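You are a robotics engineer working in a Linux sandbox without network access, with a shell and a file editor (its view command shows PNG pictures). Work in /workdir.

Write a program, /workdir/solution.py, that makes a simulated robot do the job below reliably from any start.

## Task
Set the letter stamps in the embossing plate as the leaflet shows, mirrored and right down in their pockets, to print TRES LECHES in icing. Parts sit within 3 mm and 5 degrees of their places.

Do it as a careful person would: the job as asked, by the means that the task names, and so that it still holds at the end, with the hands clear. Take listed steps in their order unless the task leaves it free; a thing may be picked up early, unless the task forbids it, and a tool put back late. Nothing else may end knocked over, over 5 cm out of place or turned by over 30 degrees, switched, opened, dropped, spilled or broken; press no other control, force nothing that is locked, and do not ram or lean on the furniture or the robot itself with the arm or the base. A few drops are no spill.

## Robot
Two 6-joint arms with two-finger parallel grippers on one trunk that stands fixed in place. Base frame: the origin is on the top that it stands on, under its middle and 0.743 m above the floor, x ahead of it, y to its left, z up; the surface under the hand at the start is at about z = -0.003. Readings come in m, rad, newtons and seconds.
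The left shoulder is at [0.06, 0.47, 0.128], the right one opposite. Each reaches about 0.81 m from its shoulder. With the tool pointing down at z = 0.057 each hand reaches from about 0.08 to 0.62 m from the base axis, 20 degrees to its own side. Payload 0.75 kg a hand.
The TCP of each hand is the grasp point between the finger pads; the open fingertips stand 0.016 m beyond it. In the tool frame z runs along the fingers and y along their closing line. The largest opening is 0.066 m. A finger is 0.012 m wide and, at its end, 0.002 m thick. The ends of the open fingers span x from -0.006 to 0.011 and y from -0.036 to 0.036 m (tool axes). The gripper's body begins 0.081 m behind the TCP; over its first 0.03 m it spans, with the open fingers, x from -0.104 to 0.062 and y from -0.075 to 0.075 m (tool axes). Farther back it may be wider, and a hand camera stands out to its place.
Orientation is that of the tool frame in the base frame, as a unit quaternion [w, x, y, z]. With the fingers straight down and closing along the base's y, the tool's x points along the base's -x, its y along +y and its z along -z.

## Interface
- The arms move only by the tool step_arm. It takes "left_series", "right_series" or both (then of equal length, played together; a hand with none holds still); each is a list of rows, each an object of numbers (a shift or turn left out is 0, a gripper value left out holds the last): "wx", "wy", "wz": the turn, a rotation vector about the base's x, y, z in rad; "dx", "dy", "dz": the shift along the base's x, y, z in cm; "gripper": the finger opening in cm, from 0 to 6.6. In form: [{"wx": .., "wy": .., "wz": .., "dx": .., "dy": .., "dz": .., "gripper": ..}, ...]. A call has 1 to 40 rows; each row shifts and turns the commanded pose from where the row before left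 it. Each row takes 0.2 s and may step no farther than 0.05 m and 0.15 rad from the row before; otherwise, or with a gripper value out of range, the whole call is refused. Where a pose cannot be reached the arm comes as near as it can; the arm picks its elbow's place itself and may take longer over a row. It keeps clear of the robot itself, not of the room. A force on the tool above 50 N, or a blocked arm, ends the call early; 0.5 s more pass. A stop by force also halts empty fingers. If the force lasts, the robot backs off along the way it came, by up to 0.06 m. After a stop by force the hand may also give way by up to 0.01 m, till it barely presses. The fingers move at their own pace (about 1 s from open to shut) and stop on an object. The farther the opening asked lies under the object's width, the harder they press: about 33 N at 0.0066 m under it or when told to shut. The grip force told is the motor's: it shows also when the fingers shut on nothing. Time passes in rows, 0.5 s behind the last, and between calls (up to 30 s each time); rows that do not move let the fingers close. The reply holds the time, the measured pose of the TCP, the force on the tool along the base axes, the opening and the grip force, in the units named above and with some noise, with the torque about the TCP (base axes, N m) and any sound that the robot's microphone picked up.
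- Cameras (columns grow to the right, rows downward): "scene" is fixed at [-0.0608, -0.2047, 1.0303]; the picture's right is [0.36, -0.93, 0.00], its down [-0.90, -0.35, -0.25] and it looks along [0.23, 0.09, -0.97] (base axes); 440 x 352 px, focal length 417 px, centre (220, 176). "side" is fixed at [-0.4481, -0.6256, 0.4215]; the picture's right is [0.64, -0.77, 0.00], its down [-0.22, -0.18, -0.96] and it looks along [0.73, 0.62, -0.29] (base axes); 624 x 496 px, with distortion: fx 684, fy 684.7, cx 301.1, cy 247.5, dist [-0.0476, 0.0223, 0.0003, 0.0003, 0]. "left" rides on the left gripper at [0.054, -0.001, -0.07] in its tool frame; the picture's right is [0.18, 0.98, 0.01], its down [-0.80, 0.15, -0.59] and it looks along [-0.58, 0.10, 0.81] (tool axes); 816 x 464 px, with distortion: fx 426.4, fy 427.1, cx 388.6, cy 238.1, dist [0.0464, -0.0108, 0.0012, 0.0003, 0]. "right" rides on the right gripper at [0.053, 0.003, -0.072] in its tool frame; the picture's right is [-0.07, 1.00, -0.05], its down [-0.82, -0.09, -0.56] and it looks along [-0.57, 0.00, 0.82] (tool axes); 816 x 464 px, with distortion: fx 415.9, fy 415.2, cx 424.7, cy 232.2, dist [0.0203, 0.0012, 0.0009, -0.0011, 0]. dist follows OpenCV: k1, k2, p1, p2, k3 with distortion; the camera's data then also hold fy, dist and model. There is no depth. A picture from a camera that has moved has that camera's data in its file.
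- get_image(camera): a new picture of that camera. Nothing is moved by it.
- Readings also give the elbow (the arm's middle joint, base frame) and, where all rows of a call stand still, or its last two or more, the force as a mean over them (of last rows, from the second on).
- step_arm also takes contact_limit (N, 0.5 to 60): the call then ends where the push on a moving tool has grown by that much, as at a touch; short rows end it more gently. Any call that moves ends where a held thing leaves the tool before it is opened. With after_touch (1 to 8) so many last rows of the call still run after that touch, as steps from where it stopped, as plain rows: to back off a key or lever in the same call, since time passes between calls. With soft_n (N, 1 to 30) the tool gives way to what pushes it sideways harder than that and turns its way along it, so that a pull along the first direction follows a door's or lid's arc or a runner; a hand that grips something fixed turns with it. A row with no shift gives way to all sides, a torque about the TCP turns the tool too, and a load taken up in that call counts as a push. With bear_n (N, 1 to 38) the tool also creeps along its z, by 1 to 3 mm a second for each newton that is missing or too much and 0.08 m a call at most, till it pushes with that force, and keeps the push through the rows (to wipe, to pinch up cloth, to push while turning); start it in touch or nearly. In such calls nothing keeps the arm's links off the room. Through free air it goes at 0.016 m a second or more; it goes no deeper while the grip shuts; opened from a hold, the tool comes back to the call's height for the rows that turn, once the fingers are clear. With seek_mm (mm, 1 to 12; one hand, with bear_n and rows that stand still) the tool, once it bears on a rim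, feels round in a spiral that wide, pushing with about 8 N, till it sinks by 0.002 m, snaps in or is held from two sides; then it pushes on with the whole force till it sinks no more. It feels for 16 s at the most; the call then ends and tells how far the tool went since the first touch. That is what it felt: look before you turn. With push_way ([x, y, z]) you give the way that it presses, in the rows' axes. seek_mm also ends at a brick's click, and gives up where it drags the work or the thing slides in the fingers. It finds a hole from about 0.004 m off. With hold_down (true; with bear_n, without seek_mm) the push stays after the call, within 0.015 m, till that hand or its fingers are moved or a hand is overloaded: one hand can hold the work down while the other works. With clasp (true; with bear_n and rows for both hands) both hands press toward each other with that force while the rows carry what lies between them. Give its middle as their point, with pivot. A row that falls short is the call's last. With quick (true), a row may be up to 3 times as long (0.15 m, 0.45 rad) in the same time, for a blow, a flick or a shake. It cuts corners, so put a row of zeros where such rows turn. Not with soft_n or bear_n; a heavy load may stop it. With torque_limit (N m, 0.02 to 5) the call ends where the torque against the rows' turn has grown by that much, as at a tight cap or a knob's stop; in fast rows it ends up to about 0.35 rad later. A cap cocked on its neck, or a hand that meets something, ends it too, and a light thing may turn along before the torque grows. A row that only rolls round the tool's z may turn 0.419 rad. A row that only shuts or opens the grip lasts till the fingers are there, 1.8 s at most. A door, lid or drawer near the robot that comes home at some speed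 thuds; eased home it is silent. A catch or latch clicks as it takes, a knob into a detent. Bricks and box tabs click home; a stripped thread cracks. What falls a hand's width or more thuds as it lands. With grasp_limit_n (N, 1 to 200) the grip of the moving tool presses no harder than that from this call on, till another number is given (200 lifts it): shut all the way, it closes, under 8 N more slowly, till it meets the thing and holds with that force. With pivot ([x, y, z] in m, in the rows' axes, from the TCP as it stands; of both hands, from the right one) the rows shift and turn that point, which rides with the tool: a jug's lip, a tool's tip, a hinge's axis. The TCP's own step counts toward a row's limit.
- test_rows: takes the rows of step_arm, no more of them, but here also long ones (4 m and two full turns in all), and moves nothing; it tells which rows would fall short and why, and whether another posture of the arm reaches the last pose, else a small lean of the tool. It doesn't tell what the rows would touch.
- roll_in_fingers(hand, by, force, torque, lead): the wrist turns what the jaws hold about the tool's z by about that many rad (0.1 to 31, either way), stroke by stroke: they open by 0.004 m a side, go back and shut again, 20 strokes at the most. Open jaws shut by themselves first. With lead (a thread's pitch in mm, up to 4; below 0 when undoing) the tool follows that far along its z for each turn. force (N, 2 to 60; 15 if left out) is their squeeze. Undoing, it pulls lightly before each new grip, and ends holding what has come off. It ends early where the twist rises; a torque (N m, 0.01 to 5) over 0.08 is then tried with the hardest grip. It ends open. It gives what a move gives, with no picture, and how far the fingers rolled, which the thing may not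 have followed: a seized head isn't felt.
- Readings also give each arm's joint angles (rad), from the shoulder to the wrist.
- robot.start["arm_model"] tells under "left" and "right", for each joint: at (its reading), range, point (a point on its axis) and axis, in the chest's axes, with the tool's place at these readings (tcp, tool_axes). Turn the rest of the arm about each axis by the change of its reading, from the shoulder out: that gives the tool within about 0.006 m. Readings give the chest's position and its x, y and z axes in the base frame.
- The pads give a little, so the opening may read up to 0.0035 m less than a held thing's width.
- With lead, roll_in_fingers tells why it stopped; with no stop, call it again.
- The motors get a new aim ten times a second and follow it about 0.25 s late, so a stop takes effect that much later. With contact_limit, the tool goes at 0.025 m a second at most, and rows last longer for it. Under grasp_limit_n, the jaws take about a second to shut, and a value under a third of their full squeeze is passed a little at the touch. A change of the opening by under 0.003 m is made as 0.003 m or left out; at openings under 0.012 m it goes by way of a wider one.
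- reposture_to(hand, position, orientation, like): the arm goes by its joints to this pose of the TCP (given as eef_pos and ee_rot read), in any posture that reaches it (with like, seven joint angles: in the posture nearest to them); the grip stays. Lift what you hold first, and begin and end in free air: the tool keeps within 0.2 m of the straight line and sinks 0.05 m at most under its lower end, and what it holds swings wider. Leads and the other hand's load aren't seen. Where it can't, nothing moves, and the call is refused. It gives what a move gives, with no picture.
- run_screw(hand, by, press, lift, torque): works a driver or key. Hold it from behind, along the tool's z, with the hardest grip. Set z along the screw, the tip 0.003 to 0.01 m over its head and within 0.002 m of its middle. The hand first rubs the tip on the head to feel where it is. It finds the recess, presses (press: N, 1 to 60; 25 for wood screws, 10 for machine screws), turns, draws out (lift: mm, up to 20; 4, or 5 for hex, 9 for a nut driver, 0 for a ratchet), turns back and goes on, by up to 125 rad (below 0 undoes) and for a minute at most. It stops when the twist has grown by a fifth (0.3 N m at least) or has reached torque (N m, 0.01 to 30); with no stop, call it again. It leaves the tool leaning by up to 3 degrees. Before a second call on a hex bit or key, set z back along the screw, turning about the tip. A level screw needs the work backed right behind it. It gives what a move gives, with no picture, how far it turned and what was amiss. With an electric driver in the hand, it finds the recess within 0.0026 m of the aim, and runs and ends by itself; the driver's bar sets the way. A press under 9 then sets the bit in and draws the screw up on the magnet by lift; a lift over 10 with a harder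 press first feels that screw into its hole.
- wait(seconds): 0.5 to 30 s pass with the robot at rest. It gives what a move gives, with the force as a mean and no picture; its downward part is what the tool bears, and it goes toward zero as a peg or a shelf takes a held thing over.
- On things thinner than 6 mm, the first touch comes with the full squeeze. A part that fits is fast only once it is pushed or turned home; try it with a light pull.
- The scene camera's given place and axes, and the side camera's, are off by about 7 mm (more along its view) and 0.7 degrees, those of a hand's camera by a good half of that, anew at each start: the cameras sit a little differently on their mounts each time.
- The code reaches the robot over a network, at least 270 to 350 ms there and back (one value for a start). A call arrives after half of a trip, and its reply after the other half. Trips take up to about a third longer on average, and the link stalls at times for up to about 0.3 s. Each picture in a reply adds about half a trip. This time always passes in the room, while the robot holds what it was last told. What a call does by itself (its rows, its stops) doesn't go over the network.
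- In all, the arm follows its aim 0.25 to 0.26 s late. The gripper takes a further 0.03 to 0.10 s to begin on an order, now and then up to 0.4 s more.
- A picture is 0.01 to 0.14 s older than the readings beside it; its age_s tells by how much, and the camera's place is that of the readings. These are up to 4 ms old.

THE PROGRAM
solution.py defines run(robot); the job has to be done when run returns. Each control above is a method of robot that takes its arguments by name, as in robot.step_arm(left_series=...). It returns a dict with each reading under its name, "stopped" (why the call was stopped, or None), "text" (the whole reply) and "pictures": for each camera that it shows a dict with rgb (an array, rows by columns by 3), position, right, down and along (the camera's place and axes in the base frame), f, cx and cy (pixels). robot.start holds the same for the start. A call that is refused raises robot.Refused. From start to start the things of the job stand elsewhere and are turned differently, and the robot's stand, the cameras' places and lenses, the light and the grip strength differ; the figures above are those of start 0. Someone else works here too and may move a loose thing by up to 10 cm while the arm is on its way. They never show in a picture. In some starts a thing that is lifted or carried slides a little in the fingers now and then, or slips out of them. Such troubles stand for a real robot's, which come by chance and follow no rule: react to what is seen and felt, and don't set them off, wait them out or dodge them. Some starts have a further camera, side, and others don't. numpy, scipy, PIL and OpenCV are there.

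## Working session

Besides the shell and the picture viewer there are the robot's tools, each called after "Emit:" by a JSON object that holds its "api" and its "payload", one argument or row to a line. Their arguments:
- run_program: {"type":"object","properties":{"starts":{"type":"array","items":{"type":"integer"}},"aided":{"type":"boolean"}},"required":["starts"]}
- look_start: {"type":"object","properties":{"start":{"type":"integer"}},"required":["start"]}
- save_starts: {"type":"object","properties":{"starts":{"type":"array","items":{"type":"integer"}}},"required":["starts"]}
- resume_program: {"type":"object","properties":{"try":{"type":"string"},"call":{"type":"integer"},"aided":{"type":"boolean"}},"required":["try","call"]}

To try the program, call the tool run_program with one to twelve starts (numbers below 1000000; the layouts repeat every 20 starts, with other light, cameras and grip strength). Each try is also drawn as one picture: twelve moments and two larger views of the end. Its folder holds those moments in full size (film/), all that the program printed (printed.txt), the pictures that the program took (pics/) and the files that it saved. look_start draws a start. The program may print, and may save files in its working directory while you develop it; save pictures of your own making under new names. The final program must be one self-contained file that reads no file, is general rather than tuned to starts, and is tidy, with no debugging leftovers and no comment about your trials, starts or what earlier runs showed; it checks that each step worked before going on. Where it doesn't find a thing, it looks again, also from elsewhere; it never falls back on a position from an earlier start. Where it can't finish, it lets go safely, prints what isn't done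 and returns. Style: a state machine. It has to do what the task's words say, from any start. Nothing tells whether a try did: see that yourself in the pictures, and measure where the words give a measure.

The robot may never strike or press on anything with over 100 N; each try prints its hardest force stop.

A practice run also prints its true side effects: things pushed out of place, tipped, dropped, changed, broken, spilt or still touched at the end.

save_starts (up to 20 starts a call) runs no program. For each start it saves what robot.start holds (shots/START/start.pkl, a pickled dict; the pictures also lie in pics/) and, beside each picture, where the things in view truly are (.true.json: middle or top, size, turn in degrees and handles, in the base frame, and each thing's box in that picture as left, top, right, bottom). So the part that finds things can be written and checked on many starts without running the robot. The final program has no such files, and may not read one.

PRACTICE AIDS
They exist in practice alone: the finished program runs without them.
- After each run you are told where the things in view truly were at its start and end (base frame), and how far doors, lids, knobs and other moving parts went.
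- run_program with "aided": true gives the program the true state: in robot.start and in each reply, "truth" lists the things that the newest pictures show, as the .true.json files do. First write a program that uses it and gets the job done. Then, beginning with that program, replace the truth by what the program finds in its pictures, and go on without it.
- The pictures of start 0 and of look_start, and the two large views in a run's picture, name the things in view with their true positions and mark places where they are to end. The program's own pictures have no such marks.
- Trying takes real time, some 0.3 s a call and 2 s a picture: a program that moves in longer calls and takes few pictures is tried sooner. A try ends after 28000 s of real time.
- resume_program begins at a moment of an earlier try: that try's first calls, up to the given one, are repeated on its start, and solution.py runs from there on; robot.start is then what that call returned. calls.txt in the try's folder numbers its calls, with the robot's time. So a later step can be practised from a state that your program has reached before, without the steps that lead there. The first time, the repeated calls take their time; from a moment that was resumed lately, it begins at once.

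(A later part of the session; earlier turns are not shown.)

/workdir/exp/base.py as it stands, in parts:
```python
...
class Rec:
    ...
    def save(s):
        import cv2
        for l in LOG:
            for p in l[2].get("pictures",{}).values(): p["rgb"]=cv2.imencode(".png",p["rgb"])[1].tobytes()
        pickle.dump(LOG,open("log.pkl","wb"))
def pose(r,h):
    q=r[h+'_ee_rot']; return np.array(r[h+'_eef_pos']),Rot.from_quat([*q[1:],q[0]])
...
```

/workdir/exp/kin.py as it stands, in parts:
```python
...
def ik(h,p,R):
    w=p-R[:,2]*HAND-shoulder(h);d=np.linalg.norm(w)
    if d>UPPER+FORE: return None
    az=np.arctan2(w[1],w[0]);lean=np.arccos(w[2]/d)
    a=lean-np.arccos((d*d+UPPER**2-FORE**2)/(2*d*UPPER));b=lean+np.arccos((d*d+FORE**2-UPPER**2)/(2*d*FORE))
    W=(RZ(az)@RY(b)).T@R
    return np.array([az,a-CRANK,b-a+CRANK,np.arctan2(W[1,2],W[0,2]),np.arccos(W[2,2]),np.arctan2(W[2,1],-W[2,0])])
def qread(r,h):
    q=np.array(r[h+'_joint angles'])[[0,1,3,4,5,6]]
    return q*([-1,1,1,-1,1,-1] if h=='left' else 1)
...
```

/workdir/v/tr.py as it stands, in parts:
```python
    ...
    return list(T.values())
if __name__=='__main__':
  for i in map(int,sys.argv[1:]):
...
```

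Emit:
{"api": "run_program", "payload": {
  "starts": [0,1,4,6,7,8,13,14,16,17],
  "aided": true
}}

```text
start 0: the program ran to its end; ended at 247 s after 178 calls; force stops 0; side effects: none; picture: runs/005_start0/film.png
truly, at the start (base frame, m): embossing plate middle [0.223, 0.034, 0.007], turned -87.0 degrees; letter t stamp middle [0.24, 0.236, 0.015], turned 53.0 degrees; letter r stamp middle [0.249, -0.244, 0.016], turned 23.0 degrees; letter e stamp middle [0.19, -0.393, 0.007], turned -49.0 degrees; letter s stamp middle [0.14, 0.311, 0.016], turned -60.0 degrees; letter l stamp middle [0.21, 0.38, 0.015], turned -97.0 degrees; letter e stamp middle [0.316, -0.323, 0.009], turned 80.0 degrees; letter c stamp middle [0.272, 0.208, 0.016], turned 127.0 degrees; letter h stamp middle [0.14, -0.229, 0.015], turned -91.0 degrees; letter e stamp middle [0.227, 0.333, 0.015], turned -66.0 degrees; letter s stamp middle [0.304, -0.167, 0.016], turned -3.0 degrees; embosser leaflet middle [0.47, -0.034, 0.139], turned -98.0 degrees; letter a stamp middle [0.145, -0.167, 0.016], turned 85.0 degrees; letter p stamp middle [0.165, 0.228, 0.016], turned -91.0 degrees; letter board middle [0.196, -0.233, 0.001], turned -95.0 degrees; stamp board middle [0.231, 0.28, 0.001], turned -99.0 degrees
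truly, at the end (base frame, m): embossing plate middle [0.223, 0.034, 0.007], turned -87.0 degrees; letter t stamp middle [0.24, 0.236, 0.015], turned 53.0 degrees; letter r stamp middle [0.249, -0.244, 0.016], turned 23.0 degrees; letter e stamp middle [0.19, -0.393, 0.007], turned -49.0 degrees; letter s stamp middle [0.14, 0.311, 0.016], turned -60.0 degrees; letter l stamp middle [0.21, 0.38, 0.015], turned -97.0 degrees; letter e stamp middle [0.316, -0.323, 0.009], turned 80.0 degrees; letter c stamp middle [0.272, 0.208, 0.016], turned 127.0 degrees; letter h stamp middle [0.14, -0.229, 0.015], turned -91.0 degrees; letter e stamp middle [0.227, 0.333, 0.015], turned -66.0 degrees; letter s stamp middle [0.304, -0.167, 0.016], turned -3.0 degrees; stamp board middle [0.231, 0.28, 0.001], turned -99.0 degrees; letter board middle [0.196, -0.233, 0.001], turned -95.0 degrees; letter p stamp middle [0.165, 0.228, 0.016], turned -91.0 degrees; letter a stamp middle [0.145, -0.167, 0.016], turned 85.0 degrees
real 171.33717679977417

start 1: the program ran to its end; ended at 268 s after 188 calls; force stops 0; side effects: none; picture: runs/005_start1/film.png
truly, at the start (base frame, m): embossing plate middle [0.355, -0.052, 0.006], turned -98.0 degrees; letter t stamp middle [0.328, -0.237, 0.014], turned 98.0 degrees; letter r stamp middle [0.368, -0.3, 0.014], turned 27.0 degrees; letter e stamp middle [0.202, -0.366, 0.006], turned 110.0 degrees; letter s stamp middle [0.47, 0.126, 0.006], turned 106.0 degrees; letter l stamp middle [0.245, 0.242, 0.014], turned -116.0 degrees; letter e stamp middle [0.339, -0.385, 0.014], turned -109.0 degrees; letter c stamp middle [0.304, 0.248, 0.014], turned -169.0 degrees; letter h stamp middle [0.065, -0.193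, 0.006], turned -124.0 degrees; letter e stamp middle [0.41, 0.283, 0.014], turned -97.0 degrees; letter s stamp middle [0.248, 0.337, 0.014], turned 157.0 degrees; letter a stamp middle [0.282, -0.238, 0.014], turned 91.0 degrees; letter board middle [0.342, -0.302, 0.0], turned -89.0 degrees; letter p stamp middle [0.265, 0.173, 0.014], turned -88.0 degrees; stamp board middle [0.331, 0.23, 0.0], turned -96.0 degrees; embosser leaflet middle [0.623, -0.055, 0.137], turned -88.0 degrees
truly, at the end (base frame, m): embossing plate middle [0.355, -0.052, 0.006], turned -98.0 degrees; letter t stamp middle [0.328, -0.237, 0.014], turned 98.0 degrees; letter r stamp middle [0.368, -0.3, 0.014], turned 27.0 degrees; letter e stamp middle [0.202, -0.366, 0.006], turned 110.0 degrees; letter s stamp middle [0.47, 0.126, 0.006], turned 106.0 degrees; letter l stamp middle [0.245, 0.242, 0.014], turned -116.0 degrees; letter e stamp middle [0.339, -0.385, 0.014], turned -109.0 degrees; letter c stamp middle [0.304, 0.248, 0.014], turned -169.0 degrees; letter h stamp middle [0.065, -0.193, 0.006], turned -124.0 degrees; letter e stamp middle [0.41, 0.283, 0.014], turned -97.0 degrees; letter s stamp middle [0.248, 0.337, 0.014], turned 157.0 degrees; letter board middle [0.342, -0.302, 0.0], turned -89.0 degrees; letter a stamp middle [0.282, -0.238, 0.014], turned 91.0 degrees; stamp board middle [0.331, 0.23, 0.0], turned -96.0 degrees; letter p stamp middle [0.265, 0.173, 0.014], turned -88.0 degrees
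real 184.67283487319946

start 4: the program ran to its end; ended at 267 s after 193 calls; force stops 0; side effects: none; picture: runs/005_start4/film.png
truly, at the start (base frame, m): embossing plate middle [0.325, 0.013, 0.008], turned -86.0 degrees; letter t stamp middle [0.327, 0.312, 0.017], turned -87.0 degrees; letter r stamp middle [0.124, 0.224, 0.009], turned -45.0 degrees; letter e stamp middle [0.226, 0.301, 0.017], turned 136.0 degrees; letter s stamp middle [0.341, 0.177, 0.017], turned 121.0 degrees; letter l stamp middle [0.273, -0.245, 0.017], turned -127.0 degrees; letter e stamp middle [0.479, -0.305, 0.008], turned 70.0 degrees; letter c stamp middle [0.238, -0.297, 0.017], turned -47.0 degrees; letter h stamp middle [0.24, 0.263, 0.017], turned -40.0 degrees; letter e stamp middle [0.399, -0.161, 0.017], turned -115.0 degrees; letter s stamp middle [0.316, -0.249, 0.017], turned 142.0 degrees; letter a stamp middle [0.259, -0.196, 0.017], turned 93.0 degrees; embosser leaflet middle [0.541, 0.008, 0.127], turned -91.0 degrees; letter board middle [0.318, -0.255, 0.003], turned -87.0 degrees; letter p stamp middle [0.196, 0.166, 0.017], turned -75.0 degrees; stamp board middle [0.245, 0.234, 0.003], turned -83.0 degrees
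truly, at the end (base frame, m): embossing plate middle [0.325, 0.013, 0.008], turned -86.0 degrees; letter t stamp middle [0.327, 0.312, 0.017], turned -87.0 degrees; letter r stamp middle [0.124, 0.224, 0.009], turned -45.0 degrees; letter e stamp middle [0.226, 0.301, 0.017], turned 136.0 degrees; letter s stamp middle [0.341, 0.177, 0.017], turned 121.0 degrees; letter l stamp middle [0.273, -0.245, 0.017], turned -127.0 degrees; letter e stamp middle [0.479, -0.305, 0.008], turned 70.0 degrees; letter c stamp middle [0.238, -0.297, 0.017], turned -47.0 degrees; letter h stamp middle [0.24, 0.263, 0.017], turned -40.0 degrees; letter e stamp middle [0.399, -0.161, 0.017], turned -115.0 degrees; letter s stamp middle [0.316, -0.249, 0.017], turned 142.0 degrees; letter board middle [0.318, -0.255, 0.003], turned -87.0 degrees; stamp board middle [0.245, 0.234, 0.003], turned -83.0 degrees; letter a stamp middle [0.259, -0.196, 0.017], turned 93.0 degrees; letter p stamp middle [0.196, 0.166, 0.017], turned -75.0 degrees
real 187.98581719398499

start 6: the program ran to its end; ended at 263 s after 193 calls; force stops 0; side effects: none; picture: runs/005_start6/film.png
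truly, at the start (base frame, m): embossing plate middle [0.291, 0.016, 0.003], turned -87.0 degrees; letter t stamp middle [0.423, -0.136, 0.003], turned -157.0 degrees; letter r stamp middle [0.131, 0.14, 0.004], turned 89.0 degrees; letter e stamp middle [0.209, -0.277, 0.008], turned -129.0 degrees; letter s stamp middle [0.363, 0.209, 0.012], turned -29.0 degrees; letter l stamp middle [0.282, 0.45, 0.003], turned -87.0 degrees; letter e stamp middle [0.367, -0.326, 0.012], turned 122.0 degrees; letter c stamp middle [0.334, 0.234, 0.012], turned 137.0 degrees; letter h stamp middle [0.238, -0.174, 0.012], turned 5.0 degrees; letter e stamp middle [0.338, 0.347, 0.008], turned -35.0 degrees; letter s stamp middle [0.298, -0.247, 0.012], turned 137.0 degrees; letter board middle [0.316, -0.237, -0.002], turned -94.0 degrees; letter a stamp middle [0.269, -0.178, 0.012], turned 86.0 degrees; letter p stamp middle [0.241, 0.197, 0.012], turned -87.0 degrees; stamp board middle [0.297, 0.247, -0.002], turned -95.0 degrees; embosser leaflet middle [0.571, 0.032, 0.117], turned -98.0 degrees
truly, at the end (base frame, m): embossing plate middle [0.291, 0.016, 0.003], turned -87.0 degrees; letter t stamp middle [0.423, -0.136, 0.003], turned -157.0 degrees; letter r stamp middle [0.131, 0.14, 0.004], turned 89.0 degrees; letter e stamp middle [0.209, -0.277, 0.008], turned -129.0 degrees; letter s stamp middle [0.363, 0.209, 0.012], turned -29.0 degrees; letter l stamp middle [0.282, 0.45, 0.003], turned -87.0 degrees; letter e stamp middle [0.367, -0.326, 0.012], turned 122.0 degrees; letter c stamp middle [0.334, 0.234, 0.012], turned 137.0 degrees; letter h stamp middle [0.238, -0.174, 0.012], turned 5.0 degrees; letter e stamp middle [0.338, 0.347, 0.008], turned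 -35.0 degrees; letter s stamp middle [0.298, -0.247, 0.012], turned 137.0 degrees; stamp board middle [0.297, 0.247, -0.002], turned -95.0 degrees; letter board middle [0.316, -0.237, -0.002], turned -94.0 degrees; letter p stamp middle [0.241, 0.197, 0.012], turned -87.0 degrees; letter a stamp middle [0.269, -0.178, 0.012], turned 86.0 degrees
real 180.32163047790527

start 7: the program ran to its end; ended at 240 s after 173 calls; force stops 0; side effects: none; picture: runs/005_start7/film.png
truly, at the start (base frame, m): embossing plate middle [0.241, 0.048, 0.001], turned -94.0 degrees; letter t stamp middle [0.223, -0.153, 0.009], turned -94.0 degrees; letter r stamp middle [0.206, 0.268, 0.01], turned -54.0 degrees; letter e stamp middle [0.1, -0.34, 0.001], turned 5.0 degrees; letter s stamp middle [0.344, 0.24, 0.006], turned -145.0 degrees; letter l stamp middle [0.101, 0.276, 0.001], turned 68.0 degrees; letter e stamp middle [0.277, -0.373, 0.001], turned 178.0 degrees; letter c stamp middle [0.286, 0.268, 0.01], turned 51.0 degrees; letter h stamp middle [0.088, -0.165, 0.009], turned 145.0 degrees; letter e stamp middle [0.217, 0.382, 0.005], turned 174.0 degrees; letter s stamp middle [0.195, -0.218, 0.01], turned 50.0 degrees; embosser leaflet middle [0.492, -0.036, 0.121], turned -90.0 degrees; letter board middle [0.175, -0.215, -0.005], turned -99.0 degrees; letter a stamp middle [0.131, -0.147, 0.01], turned 81.0 degrees; letter p stamp middle [0.177, 0.214, 0.01], turned -86.0 degrees; stamp board middle [0.236, 0.27, -0.005], turned -94.0 degrees
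truly, at the end (base frame, m): embossing plate middle [0.241, 0.048, 0.001], turned -94.0 degrees; letter t stamp middle [0.223, -0.153, 0.009], turned -94.0 degrees; letter r stamp middle [0.206, 0.268, 0.01], turned -54.0 degrees; letter e stamp middle [0.1, -0.34, 0.001], turned 5.0 degrees; letter s stamp middle [0.344, 0.24, 0.006], turned -145.0 degrees; letter l stamp middle [0.101, 0.276, 0.001], turned 68.0 degrees; letter e stamp middle [0.277, -0.373, 0.001], turned 178.0 degrees; letter c stamp middle [0.286, 0.268, 0.01], turned 51.0 degrees; letter h stamp middle [0.088, -0.165, 0.009], turned 145.0 degrees; letter e stamp middle [0.217, 0.382, 0.005], turned 174.0 degrees; letter s stamp middle [0.195, -0.218, 0.01], turned 50.0 degrees; stamp board middle [0.236, 0.27, -0.005], turned -94.0 degrees; letter p stamp middle [0.177, 0.214, 0.01], turned -86.0 degrees; letter board middle [0.175, -0.215, -0.005], turned -99.0 degrees; letter a stamp middle [0.131, -0.147, 0.01], turned 81.0 degrees
real 163.0013599395752

start 8: the program ran to its end; ended at 263 s after 193 calls; force stops 0; side effects: none; picture: runs/005_start8/film.png
truly, at the start (base frame, m): embossing plate middle [0.356, -0.049, 0.009], turned -89.0 degrees; letter t stamp middle [0.351, -0.286, 0.017], turned -127.0 degrees; letter r stamp middle [0.221, 0.231, 0.017], turned 177.0 degrees; letter e stamp middle [0.303, -0.377, 0.017], turned 107.0 degrees; letter s stamp middle [0.417, 0.212, 0.017], turned 38.0 degrees; letter l stamp middle [0.393, -0.326, 0.017], turned -87.0 degrees; letter e stamp middle [0.28, 0.288, 0.017], turned -59.0 degrees; letter c stamp middle [0.324, -0.236, 0.017], turned 59.0 degrees; letter h stamp middle [0.207, -0.328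, 0.013], turned 154.0 degrees; letter e stamp middle [0.323, 0.263, 0.017], turned -156.0 degrees; letter s stamp middle [0.308, 0.337, 0.017], turned 69.0 degrees; stamp board middle [0.319, 0.26, 0.003], turned -89.0 degrees; embosser leaflet middle [0.597, -0.061, 0.133], turned -99.0 degrees; letter a stamp middle [0.25, -0.236, 0.017], turned 99.0 degrees; letter p stamp middle [0.263, 0.197, 0.017], turned -81.0 degrees; letter board middle [0.316, -0.288, 0.003], turned -81.0 degrees
truly, at the end (base frame, m): embossing plate middle [0.356, -0.049, 0.009], turned -89.0 degrees; letter t stamp middle [0.351, -0.286, 0.017], turned -127.0 degrees; letter r stamp middle [0.221, 0.231, 0.017], turned 177.0 degrees; letter e stamp middle [0.303, -0.377, 0.017], turned 107.0 degrees; letter s stamp middle [0.417, 0.212, 0.017], turned 38.0 degrees; letter l stamp middle [0.393, -0.326, 0.017], turned -87.0 degrees; letter e stamp middle [0.28, 0.288, 0.017], turned -59.0 degrees; letter c stamp middle [0.324, -0.236, 0.017], turned 59.0 degrees; letter h stamp middle [0.207, -0.328, 0.013], turned 154.0 degrees; letter e stamp middle [0.323, 0.263, 0.017], turned -156.0 degrees; letter s stamp middle [0.308, 0.337, 0.017], turned 69.0 degrees; letter board middle [0.316, -0.288, 0.003], turned -81.0 degrees; stamp board middle [0.319, 0.26, 0.003], turned -89.0 degrees; letter a stamp middle [0.25, -0.236, 0.017], turned 99.0 degrees; letter p stamp middle [0.263, 0.197, 0.017], turned -81.0 degrees
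real 185.9819142818451

start 13: the program ran to its end; ended at 244 s after 183 calls; force stops 0; side effects: none; picture: runs/005_start13/film.png
truly, at the start (base frame, m): embossing plate middle [0.316, -0.01, 0.007], turned -79.0 degrees; letter t stamp middle [0.407, -0.243, 0.015], turned -141.0 degrees; letter r stamp middle [0.03, 0.117, 0.007], turned 69.0 degrees; letter e stamp middle [0.335, -0.263, 0.015], turned -20.0 degrees; letter s stamp middle [0.329, 0.183, 0.015], turned -5.0 degrees; letter l stamp middle [0.178, 0.365, 0.007], turned -174.0 degrees; letter e stamp middle [0.415, -0.34, 0.012], turned -91.0 degrees; letter c stamp middle [0.343, 0.229, 0.015], turned 105.0 degrees; letter h stamp middle [0.259, -0.252, 0.015], turned 20.0 degrees; letter e stamp middle [0.421, 0.369, 0.007], turned 20.0 degrees; letter s stamp middle [0.24, -0.333, 0.015], turned 165.0 degrees; letter board middle [0.321, -0.283, 0.001], turned -104.0 degrees; embosser leaflet middle [0.569, -0.003, 0.125], turned -89.0 degrees; letter a stamp middle [0.283, -0.215, 0.015], turned 76.0 degrees; letter p stamp middle [0.245, 0.175, 0.015], turned -81.0 degrees; stamp board middle [0.297, 0.234, 0.001], turned -89.0 degrees
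truly, at the end (base frame, m): embossing plate middle [0.316, -0.01, 0.007], turned -79.0 degrees; letter t stamp middle [0.407, -0.243, 0.015], turned -141.0 degrees; letter r stamp middle [0.03, 0.117, 0.007], turned 69.0 degrees; letter e stamp middle [0.335, -0.263, 0.015], turned -20.0 degrees; letter s stamp middle [0.329, 0.183, 0.015], turned -5.0 degrees; letter l stamp middle [0.178, 0.365, 0.007], turned -174.0 degrees; letter e stamp middle [0.415, -0.34, 0.012], turned -91.0 degrees; letter c stamp middle [0.343, 0.229, 0.015], turned 105.0 degrees; letter h stamp middle [0.259, -0.252, 0.015], turned 20.0 degrees; letter e stamp middle [0.421, 0.369, 0.007], turned 20.0 degrees; letter s stamp middle [0.24, -0.333, 0.015], turned 165.0 degrees; letter board middle [0.321, -0.283, 0.001], turned -104.0 degrees; letter a stamp middle [0.283, -0.215, 0.015], turned 76.0 degrees; stamp board middle [0.297, 0.234, 0.001], turned -89.0 degrees; letter p stamp middle [0.245, 0.175, 0.015], turned -81.0 degrees
real 168.39668583869934

start 14: the program ran to its end; ended at 278 s after 193 calls; force stops 0; side effects: none; picture: runs/005_start14/film.png
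truly, at the start (base frame, m): embossing plate middle [0.369, -0.049, 0.003], turned -95.0 degrees; letter t stamp middle [0.375, -0.21, 0.011], turned -74.0 degrees; letter r stamp middle [0.258, 0.24, 0.003], turned 159.0 degrees; letter e stamp middle [0.236, -0.357, 0.011], turned 106.0 degrees; letter s stamp middle [0.31, -0.237, 0.012], turned -60.0 degrees; letter l stamp middle [0.442, 0.411, 0.003], turned 11.0 degrees; letter e stamp middle [0.383, -0.431, 0.003], turned -140.0 degrees; letter c stamp middle [0.217, -0.239, 0.012], turned -18.0 degrees; letter h stamp middle [0.433, 0.19, 0.011], turned 148.0 degrees; letter e stamp middle [0.471, 0.285, 0.011], turned 106.0 degrees; letter s stamp middle [0.391, 0.264, 0.012], turned -137.0 degrees; letter a stamp middle [0.245, -0.206, 0.012], turned 83.0 degrees; letter p stamp middle [0.319, 0.172, 0.012], turned -93.0 degrees; letter board middle [0.294, -0.275, -0.003], turned -97.0 degrees; stamp board middle [0.386, 0.223, -0.003], turned -101.0 degrees; embosser leaflet middle [0.652, -0.09, 0.118], turned -94.0 degrees
truly, at the end (base frame, m): embossing plate middle [0.369, -0.049, 0.003], turned -95.0 degrees; letter t stamp middle [0.375, -0.21, 0.011], turned -74.0 degrees; letter r stamp middle [0.258, 0.24, 0.003], turned 159.0 degrees; letter e stamp middle [0.236, -0.357, 0.011], turned 106.0 degrees; letter s stamp middle [0.31, -0.237, 0.012], turned -60.0 degrees; letter l stamp middle [0.442, 0.411, 0.003], turned 11.0 degrees; letter e stamp middle [0.383, -0.431, 0.003], turned -140.0 degrees; letter c stamp middle [0.217, -0.239, 0.012], turned -18.0 degrees; letter h stamp middle [0.433, 0.19, 0.011], turned 148.0 degrees; letter e stamp middle [0.471, 0.285, 0.011], turned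 106.0 degrees; letter s stamp middle [0.391, 0.264, 0.012], turned -137.0 degrees; letter board middle [0.294, -0.275, -0.003], turned -97.0 degrees; letter a stamp middle [0.245, -0.206, 0.012], turned 83.0 degrees; stamp board middle [0.386, 0.223, -0.003], turned -101.0 degrees; letter p stamp middle [0.319, 0.172, 0.012], turned -93.0 degrees
real 191.3951873779297

start 16: the program ran to its end; ended at 264 s after 188 calls; force stops 0; side effects: none; picture: runs/005_start16/film.png
truly, at the start (base frame, m): embossing plate middle [0.343, -0.087, 0.001], turned -89.0 degrees; letter t stamp middle [0.319, -0.333, 0.01], turned -81.0 degrees; letter r stamp middle [0.258, 0.187, 0.01], turned -132.0 degrees; letter e stamp middle [0.245, -0.346, 0.01], turned 159.0 degrees; letter s stamp middle [0.445, 0.162, 0.01], turned -132.0 degrees; letter l stamp middle [0.168, 0.318, 0.002], turned 127.0 degrees; letter e stamp middle [0.372, -0.361, 0.01], turned 78.0 degrees; letter c stamp middle [0.302, -0.406, 0.01], turned -110.0 degrees; letter h stamp middle [0.344, 0.205, 0.01], turned 160.0 degrees; letter e stamp middle [0.315, 0.295, 0.01], turned 52.0 degrees; letter s stamp middle [0.406, -0.291, 0.01], turned 8.0 degrees; letter p stamp middle [0.286, 0.133, 0.01], turned -87.0 degrees; stamp board middle [0.347, 0.19, -0.004], turned -95.0 degrees; letter a stamp middle [0.25, -0.268, 0.01], turned 91.0 degrees; letter board middle [0.308, -0.328, -0.004], turned -89.0 degrees; embosser leaflet middle [0.583, -0.128, 0.117], turned -91.0 degrees
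truly, at the end (base frame, m): embossing plate middle [0.343, -0.087, 0.001], turned -89.0 degrees; letter t stamp middle [0.319, -0.333, 0.01], turned -81.0 degrees; letter r stamp middle [0.258, 0.187, 0.01], turned -132.0 degrees; letter e stamp middle [0.245, -0.346, 0.01], turned 159.0 degrees; letter s stamp middle [0.445, 0.162, 0.01], turned -132.0 degrees; letter l stamp middle [0.168, 0.318, 0.002], turned 127.0 degrees; letter e stamp middle [0.378, -0.332, 0.01], turned 76.0 degrees; letter c stamp middle [0.302, -0.406, 0.01], turned -110.0 degrees; letter h stamp middle [0.344, 0.205, 0.01], turned 160.0 degrees; letter e stamp middle [0.315, 0.295, 0.01], turned 52.0 degrees; letter s stamp middle [0.406, -0.291, 0.01], turned 8.0 degrees; letter board middle [0.308, -0.328, -0.004], turned -89.0 degrees; letter a stamp middle [0.25, -0.268, 0.01], turned 91.0 degrees; stamp board middle [0.347, 0.19, -0.004], turned -95.0 degrees; letter p stamp middle [0.286, 0.133, 0.01], turned -87.0 degrees
real 185.04789233207703

start 17: the program ran to its end; ended at 249 s after 183 calls; force stops 0; side effects: none; picture: runs/005_start17/film.png
truly, at the start (base frame, m): embossing plate middle [0.28, -0.079, 0.001], turned -89.0 degrees; letter t stamp middle [0.321, 0.125, 0.01], turned 71.0 degrees; letter r stamp middle [0.23, -0.387, 0.011], turned -61.0 degrees; letter e stamp middle [0.313, -0.314, 0.01], turned 90.0 degrees; letter s stamp middle [0.372, -0.216, 0.011], turned 145.0 degrees; letter l stamp middle [0.222, 0.329, 0.002], turned -14.0 degrees; letter e stamp middle [0.239, -0.456, 0.002], turned 63.0 degrees; letter c stamp middle [0.278, 0.212, 0.011], turned -78.0 degrees; letter h stamp middle [0.221, -0.333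, 0.01], turned -86.0 degrees; letter e stamp middle [0.095, 0.181, 0.002], turned -68.0 degrees; letter s stamp middle [0.161, 0.209, 0.011], turned -34.0 degrees; letter board middle [0.285, -0.306, -0.004], turned -86.0 degrees; letter a stamp middle [0.227, -0.251, 0.01], turned 94.0 degrees; stamp board middle [0.246, 0.202, -0.004], turned -84.0 degrees; door lever middle [0.675, 0.796, 0.272], turned to -0.0 degrees (shut 0.0, open 40.0)
truly, at the end (base frame, m): embossing plate middle [0.28, -0.079, 0.001], turned -89.0 degrees; letter t stamp middle [0.321, 0.125, 0.01], turned 71.0 degrees; letter r stamp middle [0.23, -0.387, 0.011], turned -61.0 degrees; letter e stamp middle [0.313, -0.314, 0.01], turned 90.0 degrees; letter s stamp middle [0.372, -0.216, 0.011], turned 145.0 degrees; letter l stamp middle [0.222, 0.329, 0.002], turned -14.0 degrees; letter e stamp middle [0.239, -0.456, 0.002], turned 63.0 degrees; letter c stamp middle [0.278, 0.212, 0.011], turned -78.0 degrees; letter h stamp middle [0.221, -0.333, 0.01], turned -86.0 degrees; letter e stamp middle [0.095, 0.181, 0.002], turned -68.0 degrees; letter s stamp middle [0.161, 0.209, 0.011], turned -34.0 degrees; letter board middle [0.285, -0.306, -0.004], turned -86.0 degrees; letter a stamp middle [0.227, -0.251, 0.01], turned 94.0 degrees; stamp board middle [0.246, 0.202, -0.004], turned -84.0 degrees; letter p stamp middle [0.198, 0.137, 0.011], turned -76.0 degrees
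truly, parts that move: door lever turns from 0 (shut) to 40 (open) degrees: -0 at the start, -0 to -0 on the way, -0 at the end
real 175.3431520462036
```

```bash
cd /workdir
cat > v/mont.py <<'E'
import pickle,cv2,numpy as np,sys,glob
def load(run):
    run=str(run);a,_,b=run.partition('_')
    d=sorted(glob.glob(f'/workdir/runs/{int(a):03d}_'+('start'+b if b else '*')))[0]; return pickle.load(open(d+'/log.pkl','rb'))
def rgb(p):
    im=p['rgb']
    return im if isinstance(im,np.ndarray) and im.ndim==3 else cv2.imdecode(np.frombuffer(im,np.uint8),1)
def pic(l):
    p=dict(next(iter(l[2]['pictures'].values())));p['rgb']=rgb(p);return p
def grid(ims,cols,name='/workdir/v/m.png'):
    h=max(i.shape[0] for i in ims);w=max(i.shape[1] for i in ims)
    ims=[cv2.copyMakeBorder(i,0,h-i.shape[0],0,w-i.shape[1],0) for i in ims]
    while len(ims)%cols: ims.append(np.zeros_like(ims[0]))
    cv2.imwrite(name,np.vstack([np.hstack(ims[j:j+cols]) for j in range(0,len(ims),cols)]))
def label(im,t,s=.6):
    im=np.ascontiguousarray(im);cv2.putText(im,str(t),(3,int(26*s)),0,s,(0,0,255),2 if s>.5 else 1);return im
if __name__=='__main__':
    L=load(sys.argv[1]);sc=float(sys.argv[2]);cols=int(sys.argv[3]);ims=[]
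    for i in map(int,sys.argv[4:]):
        for p in L[i][2]['pictures'].values():
            ims.append(label(cv2.resize(rgb(p)[:,:,::-1].copy(),None,fx=sc,fy=sc,interpolation=cv2.INTER_AREA),i))
    grid(ims,cols)
E
cat > v/fric.py <<'E'
import sys;sys.path.insert(0,'v')
from mont import *
exec(open('exp/base.py').read());exec(open('exp/kin.py').read())
np.set_printoptions(linewidth=200,suppress=True)
for st in [0,4,13,17]:
    L=load(f'5_{st}')
    for h in ['left','right']:
        def errs(tag):
            E=[];C=[]
            for n,k,r in L:
                if k.get('tag')==tag and k['cmd'][0]==h:
                    p,R=pose(r,h);E.append((ik(h,p,R.as_matrix())+qread(r,h))/2-ik(h,*k['cmd'][1:]));C.append(p-k['cmd'][1])
            return np.array(E)*1000,np.array(C)*1000
        E,C=errs('sweep');E=E.reshape(3,6,6)
        up=E[:,2:4].mean(1);dn=E[:,4:6].mean(1)
        print(st,h[0],'dead',abs((dn-up)/2)[[0,2]].round(0).tolist(),'bias',((dn+up)/2)[[0,2]].round(0).tolist())
        E,C=errs('rep');print('   rep',E.std(0).round(1),C.mean(0).round(1),C.std(0).round(2))
        if h=='left' and st in (0,13):
          E,C=errs('desc');print(C.T.round(1))
E
python3 v/fric.py
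```

```text
0 l dead [[2.0, 7.0, 6.0, 4.0, 3.0, 4.0], [1.0, 14.0, 4.0, 4.0, 0.0, 3.0]] bias [[12.0, -4.0, -12.0, -23.0, 35.0, 21.0], [8.0, 21.0, -21.0, -23.0, 34.0, 7.0]]
   rep [0.6 1.9 2.4 1.2 2.3 1.8] [-3.7  3.   2.6] [0.29 0.21 0.34]
[[-2.7 -2.2 -2.2 -2.2 -2.3 -2.2 -2.4 -2.4 -2.  -2.1 -2.2 -2.2]
 [ 2.2  0.8  0.9  1.3  1.3  1.2  1.4  1.5  0.6  0.9  0.8  0.7]
 [ 5.6  6.6  6.8  7.2  6.7  6.   5.9  6.4  6.9  7.   6.3  7.3]]
0 r dead [[1.0, 8.0, 8.0, 5.0, 4.0, 1.0], [1.0, 19.0, 11.0, 3.0, 6.0, 4.0]] bias [[-7.0, -3.0, 6.0, 12.0, 8.0, -12.0], [-3.0, 6.0, 21.0, 9.0, -5.0, -3.0]]
   rep [1.4 1.9 2.6 1.6 2.8 2.7] [-0.4 -5.  -2.5] [0.27 0.29 0.36]
4 l dead [[3.0, 10.0, 8.0, 4.0, 5.0, 6.0], [1.0, 19.0, 11.0, 5.0, 6.0, 4.0]] bias [[10.0, -4.0, 0.0, -17.0, 18.0, 17.0], [5.0, 19.0, -5.0, -15.0, 17.0, 4.0]]
   rep [1.4 1.4 3.1 2.5 3.  3.3] [-3.5  3.2 -0.8] [0.48 0.39 0.33]
4 r dead [[1.0, 10.0, 9.0, 4.0, 7.0, 3.0], [2.0, 20.0, 15.0, 4.0, 10.0, 4.0]] bias [[-11.0, -2.0, -9.0, 20.0, 26.0, -20.0], [-6.0, 14.0, -5.0, 20.0, 18.0, -7.0]]
   rep [0.8 1.5 2.3 2.  2.6 2.7] [-1.3 -3.5  1.6] [0.28 0.17 0.29]
13 l dead [[4.0, 12.0, 10.0, 2.0, 7.0, 5.0], [2.0, 15.0, 0.0, 4.0, 1.0, 2.0]] bias [[16.0, -6.0, -12.0, -23.0, 34.0, 22.0], [8.0, 22.0, -23.0, -21.0, 33.0, 3.0]]
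   rep [1.3 3.4 4.7 1.7 2.6 2.3] [-2.6  2.4  3.9] [0.36 0.68 0.4 ]
[[-0.9 -0.7 -0.3 -0.8 -0.6 -0.5 -0.5 -0.3 -0.3 -0.6 -0.6 -0.4]
 [ 2.4  2.1  1.4  1.9  1.8  1.4  2.   1.7  1.6  1.9  1.9  1.4]
 [ 7.3  7.5  7.9  7.7  7.4  7.5  7.1  7.9  7.5  7.3  8.3  9.2]]
13 r dead [[2.0, 12.0, 10.0, 4.0, 6.0, 3.0], [3.0, 13.0, 3.0, 4.0, 2.0, 2.0]] bias [[-8.0, -4.0, 4.0, 13.0, 11.0, -8.0], [-6.0, 6.0, 20.0, 11.0, -5.0, -4.0]]
   rep [0.9 1.7 2.6 1.5 3.  3.8] [-0.  -4.4 -1.7] [0.28 0.37 0.67]
17 l dead [[1.0, 8.0, 11.0, 6.0, 10.0, 1.0], [1.0, 23.0, 20.0, 4.0, 10.0, 3.0]] bias [[12.0, -11.0, 13.0, -8.0, 2.0, 14.0], [4.0, 3.0, 25.0, -9.0, -10.0, 4.0]]
   rep [1.4 2.2 4.  2.3 3.7 2.4] [-2.1  2.4 -1.6] [0.75 0.44 0.25]
17 r dead [[1.0, 8.0, 8.0, 5.0, 7.0, 0.0], [1.0, 22.0, 16.0, 4.0, 7.0, 4.0]] bias [[-4.0, -8.0, 9.0, 12.0, 4.0, -11.0], [-5.0, 8.0, 17.0, 9.0, -6.0, -6.0]]
   rep [1.5 2.6 4.3 1.8 4.4 3.9] [ 0.4 -3.7 -1. ] [0.57 0.64 0.49]
```

```bash
cd /workdir
cat > v/a.py <<'E'
import sys;sys.path.insert(0,'v')
from mont import *
ims=[]
for st,ks in [(1,[0,3,4,5]),(7,[8,10,11,13]),(13,[1,4,5,6]),(17,[7,10,12,2])]:
    S=[l for l in load(f'5_{st}') if l[1].get('tag')=='survey']
    ims+=[label(cv2.resize(pic(S[k])['rgb'][:,:,::-1],None,fx=.6,fy=.6,interpolation=cv2.INTER_AREA),f'{st}:{k}') for k in ks]
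grid(ims,4)
ims=[]
for st in [0,4,6,7,13,17]:
    for l in load(f'5_{st}'):
        t=l[1].get('tag')
        if t and t[0]=='hover':
            p=pic(l);c=np.array([p['right'],p['down'],p['along']])@(t[1]['centre']-p['position']);u=c[:2]/c[2]*p['f']+[p['cx'],p['cy']]
            ims.append(label(cv2.getRectSubPix(p['rgb'],(150,150),tuple(u))[:,:,::-1],f"{st} {t[1]['tilt']}",.4))
grid(ims,12,'v/m2.png')
E
python3 v/a.py
```

```text
(no output)
```

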